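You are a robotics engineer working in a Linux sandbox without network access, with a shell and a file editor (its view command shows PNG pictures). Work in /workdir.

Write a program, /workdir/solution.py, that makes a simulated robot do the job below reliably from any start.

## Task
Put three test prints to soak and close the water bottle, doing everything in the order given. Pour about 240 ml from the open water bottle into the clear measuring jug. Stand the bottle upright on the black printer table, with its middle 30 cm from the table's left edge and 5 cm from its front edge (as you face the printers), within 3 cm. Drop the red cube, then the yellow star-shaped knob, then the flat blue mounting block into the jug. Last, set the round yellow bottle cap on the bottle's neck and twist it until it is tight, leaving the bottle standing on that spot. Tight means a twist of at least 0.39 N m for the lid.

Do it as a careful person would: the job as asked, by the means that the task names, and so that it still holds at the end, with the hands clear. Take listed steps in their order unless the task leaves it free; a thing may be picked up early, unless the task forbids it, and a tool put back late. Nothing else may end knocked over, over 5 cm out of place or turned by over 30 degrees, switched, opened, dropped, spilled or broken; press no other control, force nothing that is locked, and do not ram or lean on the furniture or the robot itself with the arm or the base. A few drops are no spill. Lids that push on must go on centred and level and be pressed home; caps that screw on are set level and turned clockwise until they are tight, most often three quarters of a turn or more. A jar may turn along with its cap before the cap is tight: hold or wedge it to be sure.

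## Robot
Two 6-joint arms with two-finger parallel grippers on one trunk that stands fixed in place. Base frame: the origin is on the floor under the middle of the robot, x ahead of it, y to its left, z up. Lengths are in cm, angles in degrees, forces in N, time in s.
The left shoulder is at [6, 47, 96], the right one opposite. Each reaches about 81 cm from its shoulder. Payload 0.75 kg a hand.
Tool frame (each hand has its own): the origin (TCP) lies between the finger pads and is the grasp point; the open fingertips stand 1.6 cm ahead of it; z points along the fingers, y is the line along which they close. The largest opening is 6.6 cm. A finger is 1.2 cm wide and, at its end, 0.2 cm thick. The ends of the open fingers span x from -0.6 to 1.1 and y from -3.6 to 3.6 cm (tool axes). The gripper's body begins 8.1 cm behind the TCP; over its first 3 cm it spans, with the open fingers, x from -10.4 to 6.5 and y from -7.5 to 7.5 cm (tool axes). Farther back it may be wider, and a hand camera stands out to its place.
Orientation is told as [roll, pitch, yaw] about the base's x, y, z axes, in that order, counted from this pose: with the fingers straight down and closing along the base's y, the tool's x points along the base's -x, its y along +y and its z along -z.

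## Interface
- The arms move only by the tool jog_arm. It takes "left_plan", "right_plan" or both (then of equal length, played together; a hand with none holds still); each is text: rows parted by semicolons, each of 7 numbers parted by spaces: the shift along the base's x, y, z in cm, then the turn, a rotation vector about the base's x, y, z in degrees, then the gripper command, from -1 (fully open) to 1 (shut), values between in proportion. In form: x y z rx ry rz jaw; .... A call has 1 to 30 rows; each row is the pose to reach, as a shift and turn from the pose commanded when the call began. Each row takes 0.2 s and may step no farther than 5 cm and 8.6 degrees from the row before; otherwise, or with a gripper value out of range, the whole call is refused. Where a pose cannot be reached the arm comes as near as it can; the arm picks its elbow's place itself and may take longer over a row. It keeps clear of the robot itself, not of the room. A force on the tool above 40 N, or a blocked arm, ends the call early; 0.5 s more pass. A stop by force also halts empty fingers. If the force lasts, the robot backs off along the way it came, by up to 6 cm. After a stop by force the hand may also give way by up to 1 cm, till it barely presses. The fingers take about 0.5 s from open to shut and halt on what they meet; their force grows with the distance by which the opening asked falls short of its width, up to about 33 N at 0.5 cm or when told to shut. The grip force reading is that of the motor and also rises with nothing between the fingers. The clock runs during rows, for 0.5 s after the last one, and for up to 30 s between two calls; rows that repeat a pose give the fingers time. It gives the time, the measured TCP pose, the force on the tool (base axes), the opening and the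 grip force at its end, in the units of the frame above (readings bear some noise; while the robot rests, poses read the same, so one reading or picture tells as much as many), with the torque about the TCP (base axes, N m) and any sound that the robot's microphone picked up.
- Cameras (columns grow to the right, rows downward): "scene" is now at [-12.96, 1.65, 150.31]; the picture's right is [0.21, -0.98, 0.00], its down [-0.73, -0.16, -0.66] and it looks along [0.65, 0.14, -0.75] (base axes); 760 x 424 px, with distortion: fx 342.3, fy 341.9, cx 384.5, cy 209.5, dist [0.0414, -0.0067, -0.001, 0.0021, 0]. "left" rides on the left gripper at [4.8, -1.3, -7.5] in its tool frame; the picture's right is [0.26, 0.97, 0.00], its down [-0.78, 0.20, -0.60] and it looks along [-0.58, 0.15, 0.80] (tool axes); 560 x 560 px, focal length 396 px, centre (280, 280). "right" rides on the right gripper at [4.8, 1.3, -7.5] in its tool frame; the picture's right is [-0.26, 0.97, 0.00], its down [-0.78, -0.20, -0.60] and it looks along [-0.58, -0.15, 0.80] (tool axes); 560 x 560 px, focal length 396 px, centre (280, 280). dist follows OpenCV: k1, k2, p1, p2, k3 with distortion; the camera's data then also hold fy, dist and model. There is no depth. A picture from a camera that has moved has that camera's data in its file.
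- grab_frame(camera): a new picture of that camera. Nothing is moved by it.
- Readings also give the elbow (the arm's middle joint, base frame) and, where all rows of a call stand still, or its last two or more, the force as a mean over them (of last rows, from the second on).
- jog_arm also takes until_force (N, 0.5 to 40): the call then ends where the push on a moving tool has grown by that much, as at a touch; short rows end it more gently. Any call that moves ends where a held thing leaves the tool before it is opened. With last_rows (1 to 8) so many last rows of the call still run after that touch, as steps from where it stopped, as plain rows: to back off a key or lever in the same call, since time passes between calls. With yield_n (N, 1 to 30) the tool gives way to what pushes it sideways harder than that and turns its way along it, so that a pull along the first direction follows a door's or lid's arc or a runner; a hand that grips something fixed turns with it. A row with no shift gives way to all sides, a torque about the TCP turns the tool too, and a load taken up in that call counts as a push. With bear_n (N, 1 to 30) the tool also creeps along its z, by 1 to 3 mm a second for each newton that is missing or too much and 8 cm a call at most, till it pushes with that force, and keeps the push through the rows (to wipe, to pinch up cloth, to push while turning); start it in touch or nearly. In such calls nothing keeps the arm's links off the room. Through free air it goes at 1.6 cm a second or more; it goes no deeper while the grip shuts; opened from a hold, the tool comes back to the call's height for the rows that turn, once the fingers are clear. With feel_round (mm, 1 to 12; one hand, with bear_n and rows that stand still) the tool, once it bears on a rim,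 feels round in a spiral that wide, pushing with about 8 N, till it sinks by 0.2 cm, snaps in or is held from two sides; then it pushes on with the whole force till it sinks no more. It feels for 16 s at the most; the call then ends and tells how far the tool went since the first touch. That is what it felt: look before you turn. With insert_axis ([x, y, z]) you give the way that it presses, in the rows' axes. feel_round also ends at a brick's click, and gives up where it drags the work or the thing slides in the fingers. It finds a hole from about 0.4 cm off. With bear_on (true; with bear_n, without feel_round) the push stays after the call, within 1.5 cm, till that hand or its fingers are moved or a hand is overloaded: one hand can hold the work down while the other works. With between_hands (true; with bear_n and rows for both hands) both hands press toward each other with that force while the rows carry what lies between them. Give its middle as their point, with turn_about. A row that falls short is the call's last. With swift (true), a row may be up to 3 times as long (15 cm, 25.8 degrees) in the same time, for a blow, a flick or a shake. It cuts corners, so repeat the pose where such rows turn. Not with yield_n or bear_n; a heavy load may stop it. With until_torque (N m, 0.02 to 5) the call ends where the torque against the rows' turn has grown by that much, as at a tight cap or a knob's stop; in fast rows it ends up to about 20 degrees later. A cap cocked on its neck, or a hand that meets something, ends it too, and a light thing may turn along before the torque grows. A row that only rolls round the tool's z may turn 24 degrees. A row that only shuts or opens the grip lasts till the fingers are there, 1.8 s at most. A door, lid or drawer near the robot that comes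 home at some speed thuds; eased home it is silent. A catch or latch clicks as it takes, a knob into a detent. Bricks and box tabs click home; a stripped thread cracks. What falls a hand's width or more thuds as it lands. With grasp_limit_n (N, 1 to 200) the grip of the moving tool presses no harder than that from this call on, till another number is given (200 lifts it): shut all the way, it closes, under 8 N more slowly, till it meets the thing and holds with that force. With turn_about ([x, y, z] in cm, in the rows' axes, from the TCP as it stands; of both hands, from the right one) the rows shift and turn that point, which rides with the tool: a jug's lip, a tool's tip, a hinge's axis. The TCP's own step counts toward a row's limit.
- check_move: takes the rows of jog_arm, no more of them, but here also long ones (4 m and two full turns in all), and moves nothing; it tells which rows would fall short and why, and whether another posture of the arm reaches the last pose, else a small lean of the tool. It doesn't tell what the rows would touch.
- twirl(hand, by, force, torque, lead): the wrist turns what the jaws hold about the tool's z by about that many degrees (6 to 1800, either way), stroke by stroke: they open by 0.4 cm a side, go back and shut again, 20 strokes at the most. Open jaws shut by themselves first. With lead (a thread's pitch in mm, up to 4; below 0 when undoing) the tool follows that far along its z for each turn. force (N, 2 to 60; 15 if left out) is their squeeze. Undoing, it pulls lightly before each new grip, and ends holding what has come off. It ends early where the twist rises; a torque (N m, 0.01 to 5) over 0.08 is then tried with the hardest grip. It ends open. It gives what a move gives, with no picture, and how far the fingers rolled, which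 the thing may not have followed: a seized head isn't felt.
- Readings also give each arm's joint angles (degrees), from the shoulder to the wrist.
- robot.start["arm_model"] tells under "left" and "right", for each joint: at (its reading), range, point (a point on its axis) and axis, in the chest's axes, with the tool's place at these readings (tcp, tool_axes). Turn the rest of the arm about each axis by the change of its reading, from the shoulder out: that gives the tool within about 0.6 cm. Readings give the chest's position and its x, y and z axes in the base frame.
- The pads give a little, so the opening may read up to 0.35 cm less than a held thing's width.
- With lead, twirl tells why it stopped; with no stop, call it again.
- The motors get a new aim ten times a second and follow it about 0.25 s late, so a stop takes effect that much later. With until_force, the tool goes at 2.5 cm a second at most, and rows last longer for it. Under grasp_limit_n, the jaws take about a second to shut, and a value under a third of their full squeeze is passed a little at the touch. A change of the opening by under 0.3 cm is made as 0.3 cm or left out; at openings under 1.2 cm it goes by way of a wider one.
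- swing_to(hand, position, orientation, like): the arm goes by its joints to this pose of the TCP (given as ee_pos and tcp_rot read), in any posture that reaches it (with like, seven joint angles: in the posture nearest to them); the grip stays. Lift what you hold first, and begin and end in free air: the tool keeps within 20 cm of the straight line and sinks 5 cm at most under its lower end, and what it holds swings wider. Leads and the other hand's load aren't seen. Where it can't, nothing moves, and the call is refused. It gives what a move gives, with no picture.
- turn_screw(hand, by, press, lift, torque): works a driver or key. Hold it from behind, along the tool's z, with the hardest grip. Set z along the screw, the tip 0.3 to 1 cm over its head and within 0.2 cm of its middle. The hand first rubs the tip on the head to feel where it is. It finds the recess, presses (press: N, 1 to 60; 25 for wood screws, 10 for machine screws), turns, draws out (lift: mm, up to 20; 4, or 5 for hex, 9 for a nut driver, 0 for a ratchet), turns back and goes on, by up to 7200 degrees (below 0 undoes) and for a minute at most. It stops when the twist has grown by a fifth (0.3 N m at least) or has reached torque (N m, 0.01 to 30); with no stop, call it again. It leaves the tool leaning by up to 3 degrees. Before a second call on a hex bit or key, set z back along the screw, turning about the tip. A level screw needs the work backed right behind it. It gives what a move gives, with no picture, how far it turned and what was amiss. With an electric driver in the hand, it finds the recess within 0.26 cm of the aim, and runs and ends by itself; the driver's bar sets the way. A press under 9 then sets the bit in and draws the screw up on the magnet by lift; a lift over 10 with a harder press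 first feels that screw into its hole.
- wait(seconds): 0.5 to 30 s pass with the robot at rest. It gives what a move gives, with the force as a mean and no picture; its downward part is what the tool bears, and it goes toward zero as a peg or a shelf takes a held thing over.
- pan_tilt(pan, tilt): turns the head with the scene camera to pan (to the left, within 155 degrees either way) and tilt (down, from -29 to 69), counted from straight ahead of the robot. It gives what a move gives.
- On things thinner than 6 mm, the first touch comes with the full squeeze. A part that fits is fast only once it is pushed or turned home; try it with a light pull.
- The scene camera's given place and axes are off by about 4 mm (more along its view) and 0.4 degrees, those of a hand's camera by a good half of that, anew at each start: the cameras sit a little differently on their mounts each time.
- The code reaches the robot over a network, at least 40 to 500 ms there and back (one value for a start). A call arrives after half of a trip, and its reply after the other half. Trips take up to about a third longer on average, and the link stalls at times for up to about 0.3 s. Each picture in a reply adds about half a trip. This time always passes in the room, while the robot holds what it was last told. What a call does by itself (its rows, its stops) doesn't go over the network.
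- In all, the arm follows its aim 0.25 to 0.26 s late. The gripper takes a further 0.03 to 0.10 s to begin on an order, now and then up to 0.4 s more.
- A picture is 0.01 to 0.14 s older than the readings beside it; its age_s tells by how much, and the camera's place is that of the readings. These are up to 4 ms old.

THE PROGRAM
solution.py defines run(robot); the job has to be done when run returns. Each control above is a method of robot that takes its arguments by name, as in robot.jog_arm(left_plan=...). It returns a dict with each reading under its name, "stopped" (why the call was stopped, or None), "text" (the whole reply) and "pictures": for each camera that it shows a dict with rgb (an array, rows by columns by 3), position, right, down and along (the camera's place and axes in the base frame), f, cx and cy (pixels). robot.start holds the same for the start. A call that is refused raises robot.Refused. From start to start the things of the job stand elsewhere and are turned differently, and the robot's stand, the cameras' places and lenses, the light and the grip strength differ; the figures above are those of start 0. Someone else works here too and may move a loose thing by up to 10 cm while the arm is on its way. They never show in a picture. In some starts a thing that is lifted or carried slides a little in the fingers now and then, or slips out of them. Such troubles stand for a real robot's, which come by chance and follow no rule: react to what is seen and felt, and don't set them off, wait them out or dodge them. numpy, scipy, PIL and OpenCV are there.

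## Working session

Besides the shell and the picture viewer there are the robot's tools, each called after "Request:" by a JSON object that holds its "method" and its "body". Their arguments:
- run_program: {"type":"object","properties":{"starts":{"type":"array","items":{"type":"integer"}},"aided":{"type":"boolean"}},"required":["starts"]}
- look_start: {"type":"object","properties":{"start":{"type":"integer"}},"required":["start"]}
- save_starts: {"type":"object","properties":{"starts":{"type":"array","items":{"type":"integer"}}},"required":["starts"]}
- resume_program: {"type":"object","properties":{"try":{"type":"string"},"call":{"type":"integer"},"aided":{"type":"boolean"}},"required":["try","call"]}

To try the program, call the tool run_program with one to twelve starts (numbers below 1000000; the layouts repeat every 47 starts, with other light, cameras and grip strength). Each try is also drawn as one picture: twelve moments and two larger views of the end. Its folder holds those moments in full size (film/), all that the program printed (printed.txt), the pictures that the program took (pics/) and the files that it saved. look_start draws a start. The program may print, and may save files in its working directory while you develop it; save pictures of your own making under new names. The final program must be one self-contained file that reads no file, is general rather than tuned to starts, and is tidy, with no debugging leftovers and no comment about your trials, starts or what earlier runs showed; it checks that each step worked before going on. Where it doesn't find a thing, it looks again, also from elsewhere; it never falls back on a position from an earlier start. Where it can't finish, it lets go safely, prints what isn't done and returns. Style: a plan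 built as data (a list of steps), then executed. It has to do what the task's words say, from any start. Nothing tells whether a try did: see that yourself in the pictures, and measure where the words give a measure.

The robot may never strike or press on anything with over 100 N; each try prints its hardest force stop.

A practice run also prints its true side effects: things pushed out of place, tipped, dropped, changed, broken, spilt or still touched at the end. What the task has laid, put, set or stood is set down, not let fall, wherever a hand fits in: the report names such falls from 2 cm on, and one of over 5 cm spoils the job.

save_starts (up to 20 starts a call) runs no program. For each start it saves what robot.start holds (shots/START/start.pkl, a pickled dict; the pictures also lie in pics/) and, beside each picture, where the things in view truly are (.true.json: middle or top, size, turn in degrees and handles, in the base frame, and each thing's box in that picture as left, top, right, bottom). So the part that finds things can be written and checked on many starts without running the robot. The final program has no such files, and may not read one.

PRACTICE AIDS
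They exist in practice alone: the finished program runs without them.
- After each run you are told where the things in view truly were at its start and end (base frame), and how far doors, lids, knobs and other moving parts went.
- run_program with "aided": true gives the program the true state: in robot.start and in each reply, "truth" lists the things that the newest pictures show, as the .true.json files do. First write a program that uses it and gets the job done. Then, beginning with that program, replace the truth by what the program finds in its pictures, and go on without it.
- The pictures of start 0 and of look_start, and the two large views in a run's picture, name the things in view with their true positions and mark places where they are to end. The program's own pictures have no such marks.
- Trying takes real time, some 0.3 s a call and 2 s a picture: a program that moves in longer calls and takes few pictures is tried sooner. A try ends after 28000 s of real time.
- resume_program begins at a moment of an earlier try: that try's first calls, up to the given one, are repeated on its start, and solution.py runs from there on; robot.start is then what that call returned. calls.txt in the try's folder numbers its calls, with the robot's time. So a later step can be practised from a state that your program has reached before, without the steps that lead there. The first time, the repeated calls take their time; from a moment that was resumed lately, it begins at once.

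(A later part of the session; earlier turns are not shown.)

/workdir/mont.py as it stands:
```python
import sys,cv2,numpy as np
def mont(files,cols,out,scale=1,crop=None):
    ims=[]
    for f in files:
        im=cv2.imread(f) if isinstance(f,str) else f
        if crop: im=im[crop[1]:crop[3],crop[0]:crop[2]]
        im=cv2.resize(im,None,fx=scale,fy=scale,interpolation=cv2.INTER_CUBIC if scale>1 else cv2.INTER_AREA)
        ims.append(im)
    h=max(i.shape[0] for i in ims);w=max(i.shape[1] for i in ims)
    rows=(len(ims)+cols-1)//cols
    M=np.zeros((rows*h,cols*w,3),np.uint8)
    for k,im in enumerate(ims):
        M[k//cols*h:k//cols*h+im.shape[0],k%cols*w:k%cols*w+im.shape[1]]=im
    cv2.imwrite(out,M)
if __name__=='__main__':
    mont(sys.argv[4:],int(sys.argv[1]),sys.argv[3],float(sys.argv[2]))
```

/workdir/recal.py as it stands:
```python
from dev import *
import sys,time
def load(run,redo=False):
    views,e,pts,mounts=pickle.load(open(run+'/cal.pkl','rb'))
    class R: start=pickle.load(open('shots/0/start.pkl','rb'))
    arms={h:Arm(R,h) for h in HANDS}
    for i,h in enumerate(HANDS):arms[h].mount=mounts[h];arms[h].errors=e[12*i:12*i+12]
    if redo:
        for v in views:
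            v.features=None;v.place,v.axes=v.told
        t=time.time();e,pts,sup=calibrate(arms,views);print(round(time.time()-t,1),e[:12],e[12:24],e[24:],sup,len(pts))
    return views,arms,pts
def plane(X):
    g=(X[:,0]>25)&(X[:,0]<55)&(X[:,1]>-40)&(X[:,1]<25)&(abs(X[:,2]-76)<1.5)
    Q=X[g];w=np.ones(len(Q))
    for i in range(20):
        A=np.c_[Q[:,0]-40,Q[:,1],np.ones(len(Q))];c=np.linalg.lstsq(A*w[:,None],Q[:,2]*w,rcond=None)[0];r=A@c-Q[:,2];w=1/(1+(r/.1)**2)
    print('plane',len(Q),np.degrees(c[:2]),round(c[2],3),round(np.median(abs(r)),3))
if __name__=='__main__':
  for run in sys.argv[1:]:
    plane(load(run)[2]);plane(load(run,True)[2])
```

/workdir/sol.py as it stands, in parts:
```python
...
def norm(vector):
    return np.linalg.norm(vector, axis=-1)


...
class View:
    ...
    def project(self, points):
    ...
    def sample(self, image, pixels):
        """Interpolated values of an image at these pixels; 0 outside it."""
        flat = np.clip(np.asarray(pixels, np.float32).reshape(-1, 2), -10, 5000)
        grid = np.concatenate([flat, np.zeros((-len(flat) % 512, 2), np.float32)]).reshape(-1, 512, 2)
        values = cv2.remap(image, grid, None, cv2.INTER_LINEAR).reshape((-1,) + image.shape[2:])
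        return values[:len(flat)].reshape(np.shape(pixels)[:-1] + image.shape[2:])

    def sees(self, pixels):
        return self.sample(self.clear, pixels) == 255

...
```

Request:
{"method": "run_program", "body": {"starts": [0,3,9,17,21,28,31,33,40,45], "aided": true}}

```text
start 0: the program ran to its end; ended at 102 s after 56 calls; force stops 0; side effects: none; picture: runs/011_start0/film.png
truly, at the start (base frame, cm): water bottle middle [40.0, -2.0, 86.6], turned -90.0 degrees; measuring jug middle [37.3, 12.2, 83.2], turned 34.0 degrees; printer table top [40.0, 3.0, 76.0], turned -90.0 degrees; printed cube middle [36.0, 2.5, 77.5], turned -90.0 degrees; printed knob middle [43.6, -10.3, 77.3], turned -49.0 degrees; printed mount middle [44.0, -18.0, 77.0], turned -90.0 degrees; lid middle [33.0, -4.0, 76.6], turned -90.0 degrees; belt tension knob middle [48.7, 1.0, 81.6], turned to 150.0 degrees (shut 0.0, open 180.0); printed bracket middle [35.1, -18.8, 77.0], turned 2.0 degrees; data cable middle [51.8, 2.2, 78.5]; blue mount brass insert middle [44.0, -18.0, 78.3], slid to -0.0 (shut 0.0, open 0.6); printed fan cover middle [39.3, -26.3, 77.3], turned -85.0 degrees; filament scrap middle [52.8, -2.0, 76.3], turned -20.0 degrees; filament scrap middle [47.7, -19.1, 76.2], turned -70.0 degrees
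truly, at the end (base frame, cm): water bottle middle [40.0, -2.0, 86.6], turned -90.0 degrees; measuring jug middle [37.3, 12.2, 83.2], turned 34.0 degrees; printer table top [40.0, 3.0, 76.0], turned -90.0 degrees; printed cube middle [36.0, 2.5, 77.5], turned -90.0 degrees; printed knob middle [43.6, -10.3, 77.3], turned -49.0 degrees; printed mount middle [44.0, -18.0, 77.0], turned -90.0 degrees; large printer print key middle [32.9, -46.0, 81.1], slid to -0.0 (shut 0.0, open 0.2); large printer heat key middle [32.9, -48.3, 81.1], slid to -0.0 (shut 0.0, open 0.2); large printer park key middle [32.9, -50.5, 81.1], slid to -0.0 (shut 0.0, open 0.2); printed fan cover middle [39.3, -26.3, 77.3], turned -85.0 degrees; printed bracket middle [35.1, -18.8, 77.0], turned 2.0 degrees
truly, parts that move: belt tension knob turns from 0 (shut) to 180 (open) degrees: 150 at the start, 150 to 150 on the way, 150 at the end; blue mount brass insert slides from 0 (shut) to 6 (open) mm: -0 at the start, -0 to -0 on the way, -0 at the end; large printer print key slides from 0 (shut) to 2 (open) mm: -0 at the start, -0 to -0 on the way, -0 at the end; camera light button slides from 0 (shut) to 2 (open) mm: -0 at the start, -0 to -0 on the way, -0 at the end; small printer park key slides from 0 (shut) to 2 (open) mm: -0 at the start, -0 to -0 on the way, -0 at the end; small printer heat key slides from 0 (shut) to 2 (open) mm: -0 at the start, -0 to -0 on the way, -0 at the end; small printer print key slides from 0 (shut) to 2 (open) mm: -0 at the start, -0 to -0 on the way, -0 at the end; large printer heat key slides from 0 (shut) to 2 (open) mm: -0 at the start, -0 to -0 on the way, -0 at the end

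start 3: the program ran to its end; ended at 100 s after 56 calls; force stops 0; side effects: none; picture: runs/011_start3/film.png
truly, at the start (base frame, cm): water bottle middle [44.3, -6.3, 86.6], turned -82.0 degrees; measuring jug middle [37.4, 9.1, 83.2], turned 19.0 degrees; printer table top [40.0, -2.0, 76.0], turned -90.0 degrees; printed cube middle [33.7, -3.5, 77.5], turned -49.0 degrees; printed knob middle [43.4, -14.9, 77.3], turned 157.0 degrees; printed mount middle [44.0, -23.0, 77.0], turned -90.0 degrees; printed bracket middle [35.1, -23.8, 77.0], turned 2.0 degrees; belt tension knob middle [48.7, -4.0, 81.6], turned to 150.0 degrees (shut 0.0, open 180.0); lid middle [33.0, -9.0, 76.6], turned -90.0 degrees; blue mount brass insert middle [44.0, -23.0, 78.3], slid to -0.0 (shut 0.0, open 0.6); printed fan cover middle [39.3, -31.3, 77.3], turned -85.0 degrees; data cable middle [51.8, -2.8, 78.5]; filament scrap middle [47.7, -24.1, 76.2], turned -70.0 degrees; small printer print key middle [57.5, -24.7, 79.6], slid to -0.0 (shut 0.0, open 0.2)
truly, at the end (base frame, cm): water bottle middle [44.3, -6.3, 86.6], turned -82.0 degrees; measuring jug middle [37.4, 9.1, 83.2], turned 19.0 degrees; printer table top [40.0, -2.0, 76.0], turned -90.0 degrees; printed cube middle [33.7, -3.5, 77.5], turned -49.0 degrees; printed knob middle [43.4, -14.9, 77.3], turned 157.0 degrees; printed mount middle [44.0, -23.0, 77.0], turned -90.0 degrees; large printer print key middle [32.9, -51.0, 81.1], slid to -0.0 (shut 0.0, open 0.2); large printer heat key middle [32.9, -53.3, 81.1], slid to -0.0 (shut 0.0, open 0.2); large printer park key middle [32.9, -55.5, 81.1], slid to -0.0 (shut 0.0, open 0.2); printed fan cover middle [39.3, -31.3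, 77.3], turned -85.0 degrees; printed bracket middle [35.1, -23.8, 77.0], turned 2.0 degrees; blue mount brass insert middle [44.0, -23.0, 78.3], slid to -0.0 (shut 0.0, open 0.6)
truly, parts that move: belt tension knob turns from 0 (shut) to 180 (open) degrees: 150 at the start, 150 to 150 on the way, 150 at the end; blue mount brass insert slides from 0 (shut) to 6 (open) mm: -0 at the start, -0 to -0 on the way, -0 at the end; small printer print key slides from 0 (shut) to 2 (open) mm: -0 at the start, -0 to -0 on the way, -0 at the end; small printer heat key slides from 0 (shut) to 2 (open) mm: -0 at the start, -0 to -0 on the way, -0 at the end; near spool dryer lid turns from 0 (shut) to 98 (open) degrees: -0 at the start, -0 to -0 on the way, -0 at the end; large printer print key slides from 0 (shut) to 2 (open) mm: -0 at the start, -0 to -0 on the way, -0 at the end; small printer park key slides from 0 (shut) to 2 (open) mm: -0 at the start, -0 to -0 on the way, -0 at the end; camera light button slides from 0 (shut) to 2 (open) mm: -0 at the start, -0 to -0 on the way, -0 at the end

start 9: the program ran to its end; ended at 120 s after 56 calls; force stops 0; side effects: none; picture: runs/011_start9/film.png
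truly, at the start (base frame, cm): water bottle middle [36.9, 5.1, 86.6], turned 150.0 degrees; measuring jug middle [32.2, 18.1, 83.2], turned 48.0 degrees; printer table top [35.0, 8.0, 76.0], turned -90.0 degrees; printed cube middle [26.8, 8.0, 77.5], turned -135.0 degrees; printed knob middle [39.7, -5.1, 77.3], turned -113.0 degrees; printed mount middle [39.0, -13.0, 77.0], turned -90.0 degrees; belt tension knob middle [43.7, 6.0, 81.6], turned to 150.0 degrees (shut 0.0, open 180.0); lid middle [28.0, 1.0, 76.6], turned -90.0 degrees; printed bracket middle [30.1, -13.8, 77.0], turned 2.0 degrees; blue mount brass insert middle [39.0, -13.0, 78.3], slid to -0.0 (shut 0.0, open 0.6); data cable middle [46.8, 7.2, 78.5]; filament tube middle [68.8, 13.5, 109.6]; filament tube middle [69.0, 13.6, 109.9]; filament tube middle [69.1, 13.4, 109.3]; printed fan cover middle [34.3, -21.3, 77.3], turned -85.0 degrees; filament scrap middle [42.7, -14.1, 76.2], turned -70.0 degrees
truly, at the end (base frame, cm): water bottle middle [36.9, 5.1, 86.6], turned 150.0 degrees; measuring jug middle [32.2, 18.1, 83.2], turned 48.0 degrees; printer table top [35.0, 8.0, 76.0], turned -90.0 degrees; printed cube middle [26.8, 8.0, 77.5], turned -135.0 degrees; printed knob middle [39.7, -5.1, 77.3], turned -113.0 degrees; printed mount middle [39.0, -13.0, 77.0], turned -90.0 degrees; large printer print key middle [27.9, -41.0, 81.1], slid to -0.0 (shut 0.0, open 0.2); printed fan cover middle [34.3, -21.3, 77.3], turned -85.0 degrees; head cable middle [60.2, -46.3, 103.5]; filament tube middle [61.1, -43.9, 104.9]; filament tube middle [61.3, -43.9, 105.3]; filament tube middle [61.3, -44.0, 104.6]; large build plate middle [47.2, -55.6, 85.4], turned -90.0 degrees; printed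 bracket middle [30.1, -13.8, 77.0], turned 2.0 degrees; large printer bed middle [48.4, -55.6, 84.9], slid to 0.0 (shut 0.0, open 33.0)
truly, parts that move: belt tension knob turns from 0 (shut) to 180 (open) degrees: 150 at the start, 150 to 150 on the way, 150 at the end; blue mount brass insert slides from 0 (shut) to 6 (open) mm: -0 at the start, -0 to -0 on the way, -0 at the end; small printer print key slides from 0 (shut) to 2 (open) mm: -0 at the start, -0 to -0 on the way, -0 at the end; small printer heat key slides from 0 (shut) to 2 (open) mm: -0 at the start, -0 to -0 on the way, -0 at the end; large printer print key slides from 0 (shut) to 2 (open) mm: -0 at the start, -0 to -0 on the way, -0 at the end; small printer head slides from -220 (shut) to 0 (open) mm: -0 at the start, -0 to -0 on the way, -0 at the end; large printer bed slides from 0 (shut) to 330 (open) mm: 0 at the start, 0 to 0 on the way, 0 at the end; camera light button slides from 0 (shut) to 2 (open) mm: -0 at the start, -0 to -0 on the way, -0 at the end

start 17: the program ran to its end; ended at 110 s after 56 calls; force stops 0; side effects: none; picture: runs/011_start17/film.png
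truly, at the start (base frame, cm): water bottle middle [48.9, 8.4, 86.6], turned 165.0 degrees; measuring jug middle [42.4, 19.2, 83.2], turned 12.0 degrees; printer table top [45.0, 8.0, 76.0], turned -90.0 degrees; printed cube middle [37.8, 9.6, 77.5], turned -29.0 degrees; printed knob middle [49.0, -6.0, 77.3], turned -90.0 degrees; printed mount middle [49.0, -13.0, 77.0], turned -90.0 degrees; printed bracket middle [40.1, -13.8, 77.0], turned 2.0 degrees; lid middle [38.0, 1.0, 76.6], turned -90.0 degrees; blue mount brass insert middle [49.0, -13.0, 78.3], slid to -0.0 (shut 0.0, open 0.6); printed fan cover middle [44.3, -21.3, 77.3], turned -85.0 degrees; data cable middle [56.8, 7.2, 78.5]; filament scrap middle [52.7, -14.1, 76.2], turned -70.0 degrees
truly, at the end (base frame, cm): water bottle middle [48.9, 8.4, 86.6], turned 165.0 degrees; measuring jug middle [42.4, 19.2, 83.2], turned 12.0 degrees; printer table top [45.0, 8.0, 76.0], turned -90.0 degrees; printed cube middle [37.8, 9.6, 77.5], turned -29.0 degrees; printed knob middle [49.0, -6.0, 77.3], turned -90.0 degrees; printed mount middle [49.0, -13.0, 77.0], turned -90.0 degrees; large printer print key middle [37.9, -41.0, 81.1], slid to -0.0 (shut 0.0, open 0.2); large printer heat key middle [37.9, -43.3, 81.1], slid to -0.0 (shut 0.0, open 0.2); large printer park key middle [37.9, -45.5, 81.1], slid to -0.0 (shut 0.0, open 0.2)
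truly, parts that move: blue mount brass insert slides from 0 (shut) to 6 (open) mm: -0 at the start, -0 to -0 on the way, -0 at the end; large printer print key slides from 0 (shut) to 2 (open) mm: -0 at the start, -0 to -0 on the way, -0 at the end; small printer print key slides from 0 (shut) to 2 (open) mm: -0 at the start, -0 to -0 on the way, -0 at the end; belt tension knob turns from 0 (shut) to 180 (open) degrees: 150 at the start, 150 to 150 on the way, 150 at the end; camera light button slides from 0 (shut) to 2 (open) mm: -0 at the start, -0 to -0 on the way, -0 at the end; small printer park key slides from 0 (shut) to 2 (open) mm: -0 at the start, -0 to -0 on the way, -0 at the end; small printer heat key slides from 0 (shut) to 2 (open) mm: -0 at the start, -0 to -0 on the way, -0 at the end; large printer heat key slides from 0 (shut) to 2 (open) mm: -0 at the start, -0 to -0 on the way, -0 at the end

start 21: the program ran to its end; ended at 111 s after 56 calls; force stops 0; side effects: none; picture: runs/011_start21/film.png
truly, at the start (base frame, cm): water bottle middle [43.0, 3.3, 86.6], turned 72.0 degrees; measuring jug middle [39.3, 21.1, 83.2], turned 3.0 degrees; printer table top [40.0, 8.0, 76.0], turned -90.0 degrees; printed cube middle [39.4, 11.1, 77.5], turned -18.0 degrees; printed knob middle [44.5, -5.0, 77.3], turned -22.0 degrees; printed mount middle [44.0, -13.0, 77.0], turned -90.0 degrees; printed bracket middle [35.1, -13.8, 77.0], turned 2.0 degrees; lid middle [33.0, 1.0, 76.6], turned -90.0 degrees; blue mount brass insert middle [44.0, -13.0, 78.3], slid to -0.0 (shut 0.0, open 0.6); printed fan cover middle [39.3, -21.3, 77.3], turned -85.0 degrees; filament scrap middle [47.7, -14.1, 76.2], turned -70.0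 degrees; data cable middle [51.8, 7.2, 78.5]; motor cable middle [62.9, 20.1, 82.9]; large printer print key middle [32.9, -41.0, 81.1], slid to -0.0 (shut 0.0, open 0.2); small printer print key middle [57.5, -14.7, 79.6], slid to -0.0 (shut 0.0, open 0.2); small printer heat key middle [57.4, -16.8, 79.6], slid to -0.0 (shut 0.0, open 0.2)
truly, at the end (base frame, cm): water bottle middle [43.0, 3.3, 86.6], turned 72.0 degrees; measuring jug middle [39.3, 21.1, 83.2], turned 3.0 degrees; printer table top [40.0, 8.0, 76.0], turned -90.0 degrees; printed cube middle [39.4, 11.1, 77.5], turned -18.0 degrees; printed knob middle [44.5, -5.0, 77.3], turned -22.0 degrees; printed mount middle [44.0, -13.0, 77.0], turned -90.0 degrees; large printer print key middle [32.9, -41.0, 81.1], slid to -0.0 (shut 0.0, open 0.2); large printer heat key middle [32.9, -43.3, 81.1], slid to -0.0 (shut 0.0, open 0.2); large printer park key middle [32.9, -45.5, 81.1], slid to -0.0 (shut 0.0, open 0.2); printed fan cover middle [39.3, -21.3, 77.3], turned -85.0 degrees
truly, parts that move: blue mount brass insert slides from 0 (shut) to 6 (open) mm: -0 at the start, -0 to -0 on the way, -0 at the end; large printer print key slides from 0 (shut) to 2 (open) mm: -0 at the start, -0 to -0 on the way, -0 at the end; small printer print key slides from 0 (shut) to 2 (open) mm: -0 at the start, -0 to -0 on the way, -0 at the end; small printer heat key slides from 0 (shut) to 2 (open) mm: -0 at the start, -0 to -0 on the way, -0 at the end; small printer park key slides from 0 (shut) to 2 (open) mm: -0 at the start, -0 to -0 on the way, -0 at the end; large printer park key slides from 0 (shut) to 2 (open) mm: -0 at the start, -0 to -0 on the way, -0 at the end; belt tension knob turns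 from 0 (shut) to 180 (open) degrees: 150 at the start, 150 to 150 on the way, 150 at the end; camera light button slides from 0 (shut) to 2 (open) mm: -0 at the start, -0 to -0 on the way, -0 at the end

start 28: the program ran to its end; ended at 103 s after 56 calls; force stops 0; side effects: none; picture: runs/011_start28/film.png
truly, at the start (base frame, cm): water bottle middle [38.8, -1.4, 86.6], turned 99.0 degrees; measuring jug middle [33.4, 14.0, 83.2], turned 171.0 degrees; printer table top [35.0, 3.0, 76.0], turned -90.0 degrees; printed cube middle [27.3, 1.5, 77.5], turned -157.0 degrees; printed knob middle [40.1, -10.1, 77.3], turned 172.0 degrees; printed mount middle [39.0, -18.0, 77.0], turned -90.0 degrees; belt tension knob middle [43.7, 1.0, 81.6], turned to 150.0 degrees (shut 0.0, open 180.0); lid middle [28.0, -4.0, 76.6], turned -90.0 degrees; printed bracket middle [30.1, -18.8, 77.0], turned 2.0 degrees; blue mount brass insert middle [39.0, -18.0, 78.3], slid to -0.0 (shut 0.0, open 0.6); printed fan cover middle [34.3, -26.3, 77.3], turned -85.0 degrees; data cable middle [46.8, 2.2, 78.5]; filament scrap middle [42.7, -19.1, 76.2], turned -70.0 degrees; filament tube middle [68.8, 8.5, 109.6]; filament tube middle [69.0, 8.6, 109.9]; filament tube middle [69.1, 8.4, 109.3]
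truly, at the end (base frame, cm): water bottle middle [38.8, -1.4, 86.6], turned 99.0 degrees; measuring jug middle [33.4, 14.0, 83.2], turned 171.0 degrees; printer table top [35.0, 3.0, 76.0], turned -90.0 degrees; printed cube middle [27.3, 1.5, 77.5], turned -157.0 degrees; printed knob middle [40.1, -10.1, 77.3], turned 172.0 degrees; printed mount middle [39.0, -18.0, 77.0], turned -90.0 degrees; large printer print key middle [27.9, -46.0, 81.1], slid to -0.0 (shut 0.0, open 0.2); printed fan cover middle [34.3, -26.3, 77.3], turned -85.0 degrees; printed bracket middle [30.1, -18.8, 77.0], turned 2.0 degrees; blue mount brass insert middle [39.0, -18.0, 78.3], slid to -0.0 (shut 0.0, open 0.6); filament tube middle [61.1, -48.9, 104.9]; filament tube middle [61.3, -48.9, 105.3]; head cable middle [60.2, -51.3, 103.5]; filament tube middle [61.3, -49.0, 104.6]
truly, parts that move: belt tension knob turns from 0 (shut) to 180 (open) degrees: 150 at the start, 150 to 150 on the way, 150 at the end; blue mount brass insert slides from 0 (shut) to 6 (open) mm: -0 at the start, -0 to -0 on the way, -0 at the end; small printer print key slides from 0 (shut) to 2 (open) mm: -0 at the start, -0 to -0 on the way, -0 at the end; small printer heat key slides from 0 (shut) to 2 (open) mm: -0 at the start, -0 to -0 on the way, -0 at the end; large printer print key slides from 0 (shut) to 2 (open) mm: -0 at the start, -0 to -0 on the way, -0 at the end; camera light button slides from 0 (shut) to 2 (open) mm: -0 at the start, -0 to -0 on the way, -0 at the end; small printer park key slides from 0 (shut) to 2 (open) mm: -0 at the start, -0 to -0 on the way, -0 at the end

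start 31: the program ran to its end; ended at 99 s after 56 calls; force stops 0; side effects: none; picture: runs/011_start31/film.png
truly, at the start (base frame, cm): water bottle middle [38.9, -7.0, 86.6], turned 90.0 degrees; measuring jug middle [32.2, 8.7, 83.2], turned 148.0 degrees; printer table top [35.0, -2.0, 76.0], turned -90.0 degrees; printed cube middle [29.0, -4.1, 77.5], turned 105.0 degrees; printed knob middle [36.5, -15.3, 77.3], turned 91.0 degrees; printed mount middle [39.0, -23.0, 77.0], turned -90.0 degrees; belt tension knob middle [43.7, -4.0, 81.6], turned to 150.0 degrees (shut 0.0, open 180.0); blue mount brass insert middle [39.0, -23.0, 78.3], slid to -0.0 (shut 0.0, open 0.6); lid middle [28.0, -9.0, 76.6], turned -90.0 degrees; printed bracket middle [30.1, -23.8, 77.0], turned 2.0 degrees; data cable middle [46.8, -2.8, 78.5]; printed fan cover middle [34.3, -31.3, 77.3], turned -85.0 degrees; filament scrap middle [42.7, -24.1, 76.2], turned -70.0 degrees; filament tube middle [68.8, 3.5, 109.6]; filament tube middle [69.0, 3.6, 109.9]; filament tube middle [69.1, 3.4, 109.3]
truly, at the end (base frame, cm): water bottle middle [38.9, -7.0, 86.6], turned 90.0 degrees; measuring jug middle [32.2, 8.7, 83.2], turned 148.0 degrees; printer table top [35.0, -2.0, 76.0], turned -90.0 degrees; printed cube middle [29.0, -4.1, 77.5], turned 105.0 degrees; printed knob middle [36.5, -15.3, 77.3], turned 91.0 degrees; printed mount middle [39.0, -23.0, 77.0], turned -90.0 degrees; large printer print key middle [27.9, -51.0, 81.1], slid to -0.0 (shut 0.0, open 0.2); printed fan cover middle [34.3, -31.3, 77.3], turned -85.0 degrees; printed bracket middle [30.1, -23.8, 77.0], turned 2.0 degrees; blue mount brass insert middle [39.0,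 -23.0, 78.3], slid to -0.0 (shut 0.0, open 0.6); filament scrap middle [42.7, -24.1, 76.2], turned -70.0 degrees; filament tube middle [61.1, -53.9, 104.9]; camera light button middle [60.1, -41.4, 91.8], slid to -0.0 (shut 0.0, open 0.2); filament tube middle [61.3, -53.9, 105.3]
truly, parts that move: belt tension knob turns from 0 (shut) to 180 (open) degrees: 150 at the start, 150 to 150 on the way, 150 at the end; blue mount brass insert slides from 0 (shut) to 6 (open) mm: -0 at the start, -0 to -0 on the way, -0 at the end; small printer print key slides from 0 (shut) to 2 (open) mm: -0 at the start, -0 to -0 on the way, -0 at the end; small printer heat key slides from 0 (shut) to 2 (open) mm: -0 at the start, -0 to -0 on the way, -0 at the end; large printer print key slides from 0 (shut) to 2 (open) mm: -0 at the start, -0 to -0 on the way, -0 at the end; near spool dryer lid turns from 0 (shut) to 98 (open) degrees: -0 at the start, -0 to -0 on the way, -0 at the end; camera light button slides from 0 (shut) to 2 (open) mm: -0 at the start, -0 to -0 on the way, -0 at the end; small printer park key slides from 0 (shut) to 2 (open) mm: -0 at the start, -0 to -0 on the way, -0 at the end

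start 33: the program ran to its end; ended at 101 s after 56 calls; force stops 0; side effects: none; picture: runs/011_start33/film.png
truly, at the start (base frame, cm): water bottle middle [43.5, -2.3, 86.6], turned 158.0 degrees; measuring jug middle [36.0, 10.9, 83.2], turned -108.0 degrees; printer table top [40.0, 3.0, 76.0], turned -90.0 degrees; printed cube middle [43.7, 5.6, 77.5], turned -2.0 degrees; printed knob middle [44.0, -11.0, 77.3], turned -90.0 degrees; printed mount middle [44.0, -18.0, 77.0], turned -90.0 degrees; printed bracket middle [35.1, -18.8, 77.0], turned 2.0 degrees; blue mount brass insert middle [44.0, -18.0, 78.3], slid to -0.0 (shut 0.0, open 0.6); lid middle [33.0, -4.0, 76.6], turned -90.0 degrees; printed fan cover middle [39.3, -26.3, 77.3], turned -85.0 degrees; belt tension knob middle [48.7, 1.0, 81.6], turned to 150.0 degrees (shut 0.0, open 180.0); filament scrap middle [47.7, -19.1, 76.2], turned -70.0 degrees; small printer print key middle [57.5, -19.7, 79.6], slid to -0.0 (shut 0.0, open 0.2); small printer heat key middle [57.4, -21.8, 79.6], slid to -0.0 (shut 0.0, open 0.2); data cable middle [51.8, 2.2, 78.5]; small printer park key middle [57.3, -23.9, 79.6], slid to -0.0 (shut 0.0, open 0.2)
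truly, at the end (base frame, cm): water bottle middle [43.5, -2.3, 86.6], turned 158.0 degrees; measuring jug middle [36.0, 10.9, 83.2], turned -108.0 degrees; printer table top [40.0, 3.0, 76.0], turned -90.0 degrees; printed cube middle [43.7, 5.6, 77.5], turned -2.0 degrees; printed knob middle [44.0, -11.0, 77.3], turned -90.0 degrees; printed mount middle [44.0, -18.0, 77.0], turned -90.0 degrees; large printer print key middle [32.9, -46.0, 81.1], slid to -0.0 (shut 0.0, open 0.2); large printer heat key middle [32.9, -48.3, 81.1], slid to -0.0 (shut 0.0, open 0.2); large printer park key middle [32.9, -50.5, 81.1], slid to -0.0 (shut 0.0, open 0.2); printed fan cover middle [39.3, -26.3, 77.3], turned -85.0 degrees; printed bracket middle [35.1, -18.8, 77.0], turned 2.0 degrees
truly, parts that move: blue mount brass insert slides from 0 (shut) to 6 (open) mm: -0 at the start, -0 to -0 on the way, -0 at the end; belt tension knob turns from 0 (shut) to 180 (open) degrees: 150 at the start, 150 to 150 on the way, 150 at the end; small printer print key slides from 0 (shut) to 2 (open) mm: -0 at the start, -0 to -0 on the way, -0 at the end; small printer heat key slides from 0 (shut) to 2 (open) mm: -0 at the start, -0 to -0 on the way, -0 at the end; small printer park key slides from 0 (shut) to 2 (open) mm: -0 at the start, -0 to -0 on the way, -0 at the end; large printer print key slides from 0 (shut) to 2 (open) mm: -0 at the start, -0 to -0 on the way, -0 at the end; camera light button slides from 0 (shut) to 2 (open) mm: -0 at the start, -0 to -0 on the way, -0 at the end; large printer heat key slides from 0 (shut) to 2 (open) mm: -0 at the start, -0 to -0 on the way, -0 at the end

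start 40: the program ran to its end; ended at 114 s after 56 calls; force stops 0; side effects: none; picture: runs/011_start40/film.png
truly, at the start (base frame, cm): water bottle middle [45.8, 4.7, 86.6], turned -146.0 degrees; measuring jug middle [39.1, 18.3, 83.2], turned 88.0 degrees; printer table top [45.0, 8.0, 76.0], turned -90.0 degrees; printed cube middle [37.2, 6.4, 77.5], turned 48.0 degrees; printed knob middle [47.9, -5.3, 77.3], turned 97.0 degrees; printed mount middle [49.3, -12.4, 77.0], turned 169.0 degrees; printed bracket middle [40.1, -13.8, 77.0], turned 2.0 degrees; lid middle [38.0, 1.0, 76.6], turned -90.0 degrees; blue mount brass insert middle [49.3, -12.4, 78.3], slid to -0.0 (shut 0.0, open 0.6); printed fan cover middle [44.3, -21.3, 77.3], turned -85.0 degrees; belt tension knob middle [53.7, 6.0, 81.6], turned to 150.0 degrees (shut 0.0, open 180.0); filament scrap middle [52.7, -14.1, 76.2], turned -70.0 degrees; data cable middle [56.8, 7.2, 78.5]; large printer print key middle [37.9, -41.0, 81.1], slid to -0.0 (shut 0.0, open 0.2)
truly, at the end (base frame, cm): water bottle middle [45.8, 4.7, 86.6], turned -146.0 degrees; measuring jug middle [39.1, 18.3, 83.2], turned 88.0 degrees; printer table top [45.0, 8.0, 76.0], turned -90.0 degrees; printed cube middle [37.2, 6.4, 77.5], turned 48.0 degrees; printed knob middle [47.9, -5.3, 77.3], turned 97.0 degrees; printed mount middle [49.3, -12.4, 77.0], turned 169.0 degrees; large printer print key middle [37.9, -41.0, 81.1], slid to -0.0 (shut 0.0, open 0.2); large printer heat key middle [37.9, -43.3, 81.1], slid to -0.0 (shut 0.0, open 0.2); large printer park key middle [37.9, -45.5, 81.1], slid to -0.0 (shut 0.0, open 0.2)
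truly, parts that move: blue mount brass insert slides from 0 (shut) to 6 (open) mm: -0 at the start, -0 to -0 on the way, -0 at the end; belt tension knob turns from 0 (shut) to 180 (open) degrees: 150 at the start, 150 to 150 on the way, 150 at the end; large printer print key slides from 0 (shut) to 2 (open) mm: -0 at the start, -0 to -0 on the way, -0 at the end; camera light button slides from 0 (shut) to 2 (open) mm: -0 at the start, -0 to -0 on the way, -0 at the end; small printer park key slides from 0 (shut) to 2 (open) mm: -0 at the start, -0 to -0 on the way, -0 at the end; small printer heat key slides from 0 (shut) to 2 (open) mm: -0 at the start, -0 to -0 on the way, -0 at the end; small printer print key slides from 0 (shut) to 2 (open) mm: -0 at the start, -0 to -0 on the way, -0 at the end; large printer heat key slides from 0 (shut) to 2 (open) mm: -0 at the start, -0 to -0 on the way, -0 at the end

start 45: the program ran to its end; ended at 122 s after 56 calls; force stops 0; side effects: none; picture: runs/011_start45/film.png
truly, at the start (base frame, cm): water bottle middle [40.0, -7.0, 86.6], turned -90.0 degrees; measuring jug middle [36.4, 9.0, 83.2], turned 21.0 degrees; printer table top [40.0, -2.0, 76.0], turned -90.0 degrees; printed cube middle [35.3, -0.6, 77.5], turned -108.0 degrees; printed knob middle [42.6, -14.1, 77.3], turned 92.0 degrees; printed mount middle [44.0, -23.0, 77.0], turned -90.0 degrees; printed bracket middle [35.1, -23.8, 77.0], turned 2.0 degrees; lid middle [33.0, -9.0, 76.6], turned -90.0 degrees; blue mount brass insert middle [44.0, -23.0, 78.3], slid to -0.0 (shut 0.0, open 0.6); belt tension knob middle [48.7, -4.0, 81.6], turned to 150.0 degrees (shut 0.0, open 180.0); printed fan cover middle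 [39.3, -31.3, 77.3], turned -85.0 degrees; filament scrap middle [47.7, -24.1, 76.2], turned -70.0 degrees; small printer print key middle [57.5, -24.7, 79.6], slid to -0.0 (shut 0.0, open 0.2); data cable middle [51.8, -2.8, 78.5]; small printer heat key middle [57.4, -26.8, 79.6], slid to -0.0 (shut 0.0, open 0.2); small printer park key middle [57.3, -28.9, 79.6], slid to -0.0 (shut 0.0, open 0.2)
truly, at the end (base frame, cm): water bottle middle [40.0, -7.0, 86.6], turned -90.0 degrees; measuring jug middle [36.4, 9.0, 83.2], turned 21.0 degrees; printer table top [40.0, -2.0, 76.0], turned -90.0 degrees; printed cube middle [35.3, -0.6, 77.5], turned -108.0 degrees; printed knob middle [42.6, -14.1, 77.3], turned 92.0 degrees; printed mount middle [44.0, -23.0, 77.0], turned -90.0 degrees; large printer print key middle [32.9, -51.0, 81.1], slid to -0.0 (shut 0.0, open 0.2); large printer heat key middle [32.9, -53.3, 81.1], slid to -0.0 (shut 0.0, open 0.2); large printer park key middle [32.9, -55.5, 81.1], slid to -0.0 (shut 0.0, open 0.2); printed fan cover middle [39.3, -31.3, 77.3], turned -85.0 degrees; printed bracket middle [35.1, -23.8, 77.0], turned 2.0 degrees; blue mount brass insert middle [44.0, -23.0, 78.3], slid to -0.0 (shut 0.0, open 0.6)
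truly, parts that move: blue mount brass insert slides from 0 (shut) to 6 (open) mm: -0 at the start, -0 to -0 on the way, -0 at the end; belt tension knob turns from 0 (shut) to 180 (open) degrees: 150 at the start, 150 to 150 on the way, 150 at the end; small printer print key slides from 0 (shut) to 2 (open) mm: -0 at the start, -0 to -0 on the way, -0 at the end; small printer heat key slides from 0 (shut) to 2 (open) mm: -0 at the start, -0 to -0 on the way, -0 at the end; small printer park key slides from 0 (shut) to 2 (open) mm: -0 at the start, -0 to -0 on the way, -0 at the end; large printer print key slides from 0 (shut) to 2 (open) mm: -0 at the start, -0 to -0 on the way, -0 at the end; near spool dryer lid turns from 0 (shut) to 98 (open) degrees: -0 at the start, -0 to -0 on the way, -0 at the end; camera light button slides from 0 (shut) to 2 (open) mm: -0 at the start, -0 to -0 on the way, -0 at the end
```

```bash
cd /workdir; for r in runs/011_*; do tr -d '\n' < $r/o.txt | sed 's/  */ /g' | awk -v r=$r '{n=split($0,a,"\\[");print r, substr(a[1],1,10), a[5]}'; done; cat > data.py <<'E'
from recal import *
from mont import mont
import glob
RUNS=sorted(glob.glob('/workdir/runs/011_*'))
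def get(run):
    views,arms,pts=load(run);T,last=pickle.load(open(run+'/truth.pkl','rb'));tr={}
    for ts in T:
        for t in ts or []:tr.setdefault(t['name'],t)
    return views,arms,pts,tr
def top(v,z,box=(20,-45,62,31),s=10):
    x,y=np.meshgrid(np.arange(box[2],box[0],-1/s),np.arange(box[3],box[1],-1/s),indexing='ij')
    px=v.project(np.stack([x,y,np.full_like(x,z)],-1))
    return v.sample(v.rgb,px),v.sees(px)
E
cat > t9.py <<'E'
from data import *
import warnings;warnings.simplefilter('ignore')
ims=[]
for r in RUNS[:6]:
    views,arms,pts,tr=get(r);z=np.median(pts[:,2]);print(r,z,len(pts))
    A=[top(v,z) for v in views[1:]]
    S=np.array([np.where(m[...,None],i/np.median(i[m]) if m.any() else i,np.nan) for i,m in A])
    ims.append(np.clip(np.nan_to_num(np.nanmedian(S,0))*80,0,255).astype(np.uint8)[...,::-1])
mont(ims,2,'v/t.png',1.1)
E
python3 t9.py
```

```text
runs/011_start0 calib 8.40 391. 88. 410. 773. 303. 521. 596. 539. 610. 663. 287. 654. 567. 570. 482. 448. 559.] 378 t 48.0
runs/011_start17 calib 6.99 130. 129. 637. 732. 407. 629. 724. 519. 762. 836. 436. 638. 722. 601. 755. 680. 575.] 640 t 52.5
runs/011_start21 calib 7.74 218. 173. 489. 845. 427. 602. 751. 435. 769. 871. 340. 597. 687. 664. 784. 822. 598.] 536 t 52.6
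runs/011_start28 calib 7.55  208. 144. 786. 1023. 546. 768. 846. 742. 808. 908. 586. 691. 478. 631. 873. 804. 526.] 224 t 48.7
runs/011_start3 calib 9.34 153. 113. 600. 741. 403. 676. 709. 388. 616. 587. 246. 478. 439. 467. 723. 650. 393.] 349 t 46.1
runs/011_start31 calib 6.31  217. 76. 824. 1003. 874. 1110. 952. 604. 806. 989. 380. 591. 644. 629. 939. 820. 510.] 180 t 46.9
runs/011_start33 calib 8.15  79. 140. 542. 701. 495. 650. 626. 390. 565. 632. 303. 451. 501. 435. 676. 715. 530.] 396 t 46.8
runs/011_start40 calib 7.24 229. 71. 646. 679. 345. 510. 511. 444. 681. 684. 367. 583. 689. 484. 670. 725. 550.] 503 t 54.5
runs/011_start45 calib 7.64  85. 60. 532. 768. 425. 803. 753. 547. 708. 743. 193. 487. 429. 631. 728. 703. 533.] 261 t 57.9
runs/011_start9 calib 6.35 167. 92. 913. 971. 507. 774. 979. 676. 928. 951. 421. 805. 735. 868. 876. 978. 691.] 216 t 57.4
/workdir/runs/011_start0 76.0912160147397 378
/workdir/runs/011_start17 75.9441564539922 640
/workdir/runs/011_start21 75.93280441868492 536
/workdir/runs/011_start28 75.99145200322828 224
/workdir/runs/011_start3 75.84287163310857 349
/workdir/runs/011_start31 75.7811082796126 180
```

View /workdir/v/t.png

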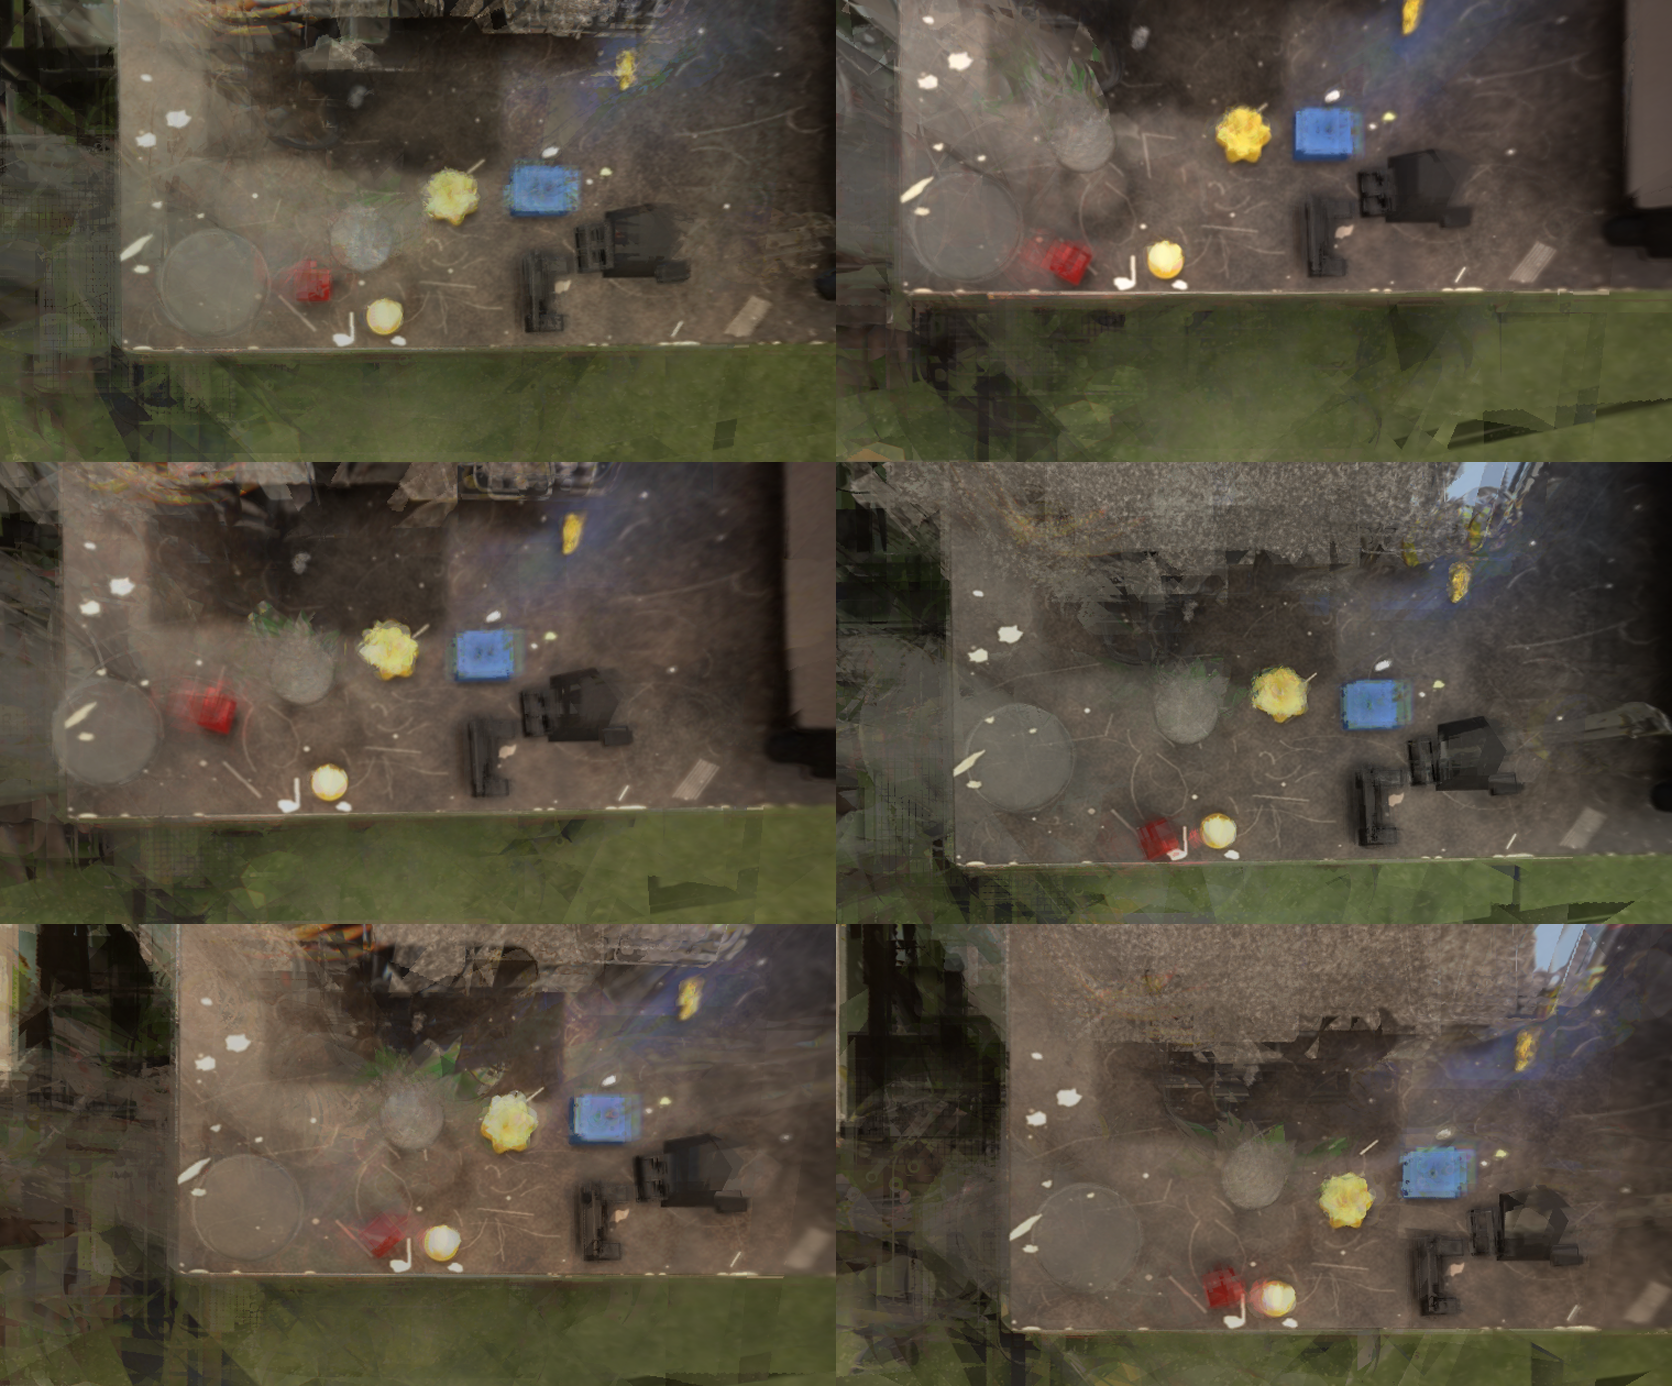

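```bash
cd /workdir && cat > t10.py <<'E'
from data import *
import warnings;warnings.simplefilter('ignore')
def ridge(v):
    g=np.log(cv2.GaussianBlur(v.grey.astype(np.float32),(0,0),.8)+15)
    return np.clip(cv2.morphologyEx(g,cv2.MORPH_TOPHAT,cv2.getStructuringElement(cv2.MORPH_ELLIPSE,(9,9))),0,.25)
ims=[]
for r in RUNS[:5]:
    views,arms,pts,tr=get(r);z=np.median(pts[:,2]);c=tr['measuring jug']['centre'];print(tr['measuring jug']['yaw'],np.array(tr['measuring jug']['handles'][0])-c)
    R=[ridge(v) for v in views]
    for h in(14.4,13.2,.3):
        x,y=np.meshgrid(np.arange(c[0]+11,c[0]-11,-1/16),np.arange(c[1]+11,c[1]-11,-1/16),indexing='ij')
        S=[]
        for v,q in zip(views[1:],R[1:]):
            px=v.project(np.stack([x,y,np.full_like(x,z+h)],-1));S.append(np.where(v.sees(px),v.sample(q,px),np.nan))
        ims.append(cv2.cvtColor((np.nan_to_num(np.nanmean(S,0))*1000).astype(np.uint8),cv2.COLOR_GRAY2BGR))
mont([ims[i] for k in range(3) for i in range(k,15,3)],5,'v/t.png',1)
E
python3 t10.py
```

```text
34.0 [6.6 4.5 0.8]
12.0 [7.9 1.6 0.8]
3.0 [8.  0.3 0.8]
171.0 [-8.   1.3  0.8]
19.0 [7.6 2.7 0.8]
```

View /workdir/v/t.png

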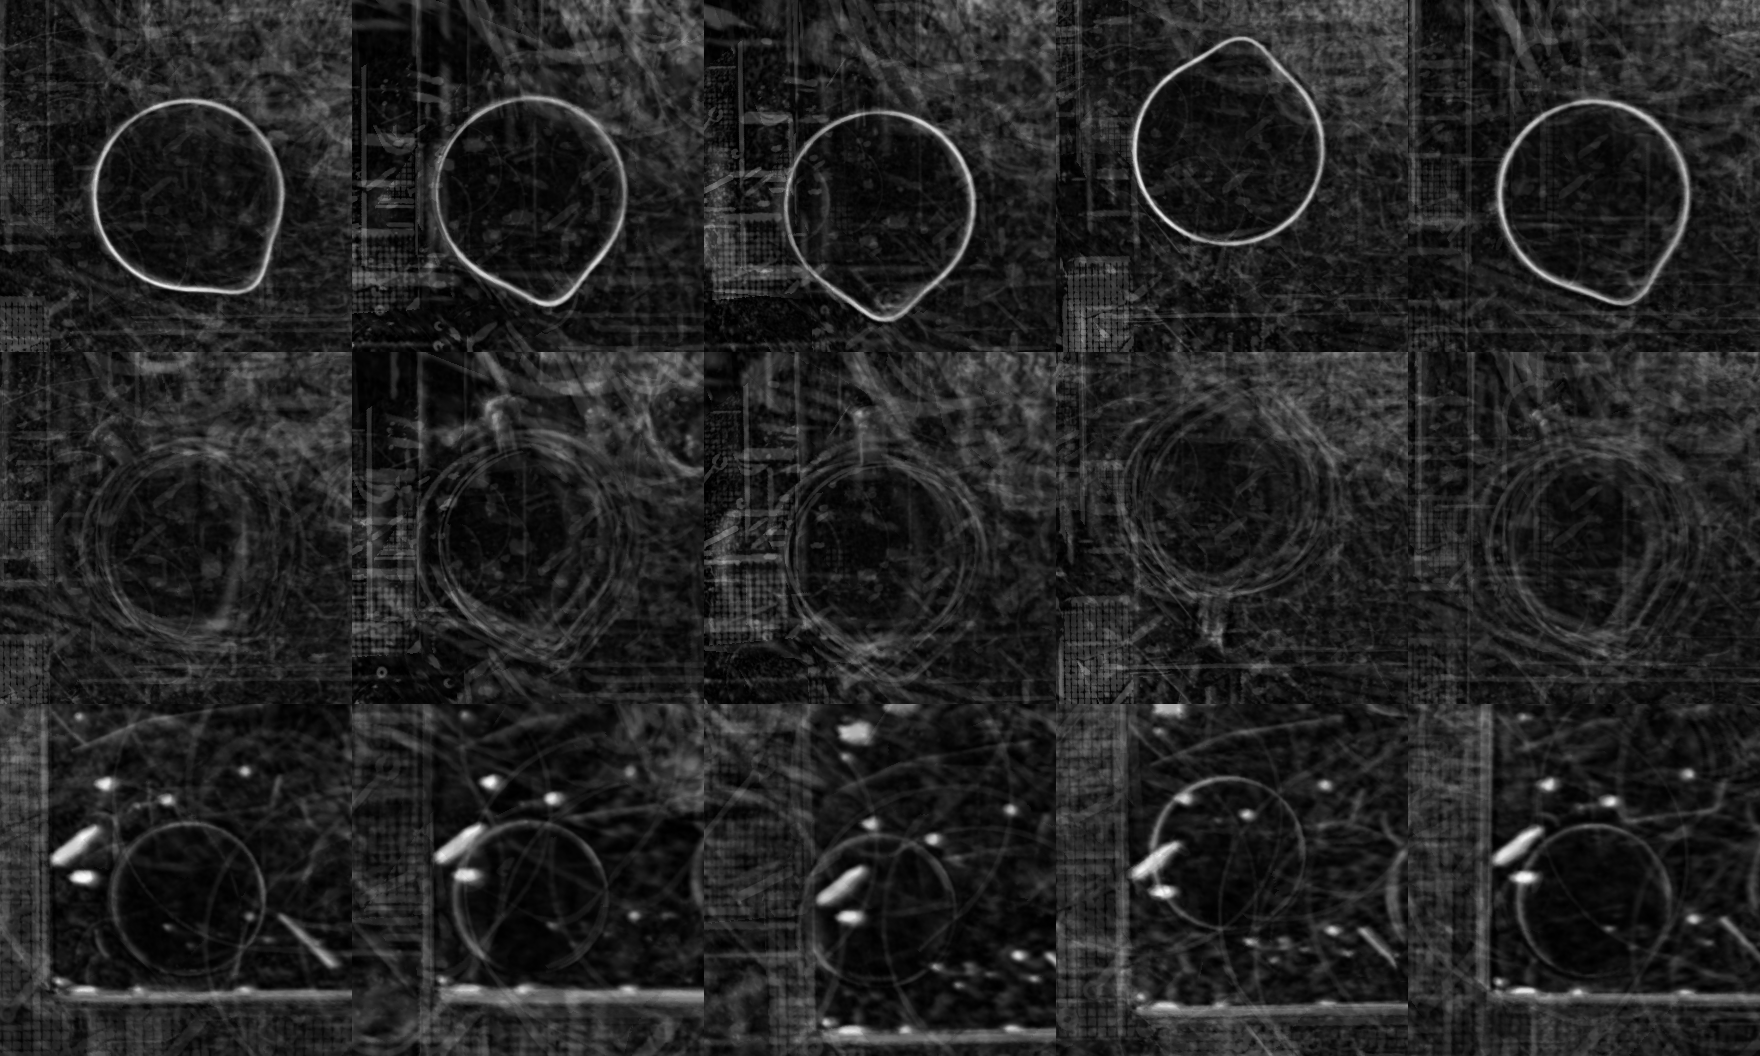

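```bash
cd /workdir && cat > t11.py <<'E'
from data import *
ims=[]
for r in RUNS:
    views,arms,pts,tr=get(r)
    row=[]
    for n in('printed cube','printed knob','printed mount','lid','water bottle'):
        c=np.array(tr[n]['centre'])
        if n=='water bottle':c[2]=96
        good=[v for v in views if v.sees(v.project(c)[None])[0] and (abs(v.project(c)-280)<240).all()]
        good=sorted(good,key=lambda v:norm(v.place-c))
        for v in(good[0],good[len(good)//2],views[0]):
            p=v.project(c);s=3.6*v.focal[0]/((c-v.place)@v.axes[:,2])
            g=np.linspace(-s,s,110);ims.append(v.sample(v.rgb,np.stack(np.meshgrid(g,g),-1)+p)[...,::-1])
mont(ims,15,'v/t.png',1)
E
python3 t11.py
```

```text
(no output)
```

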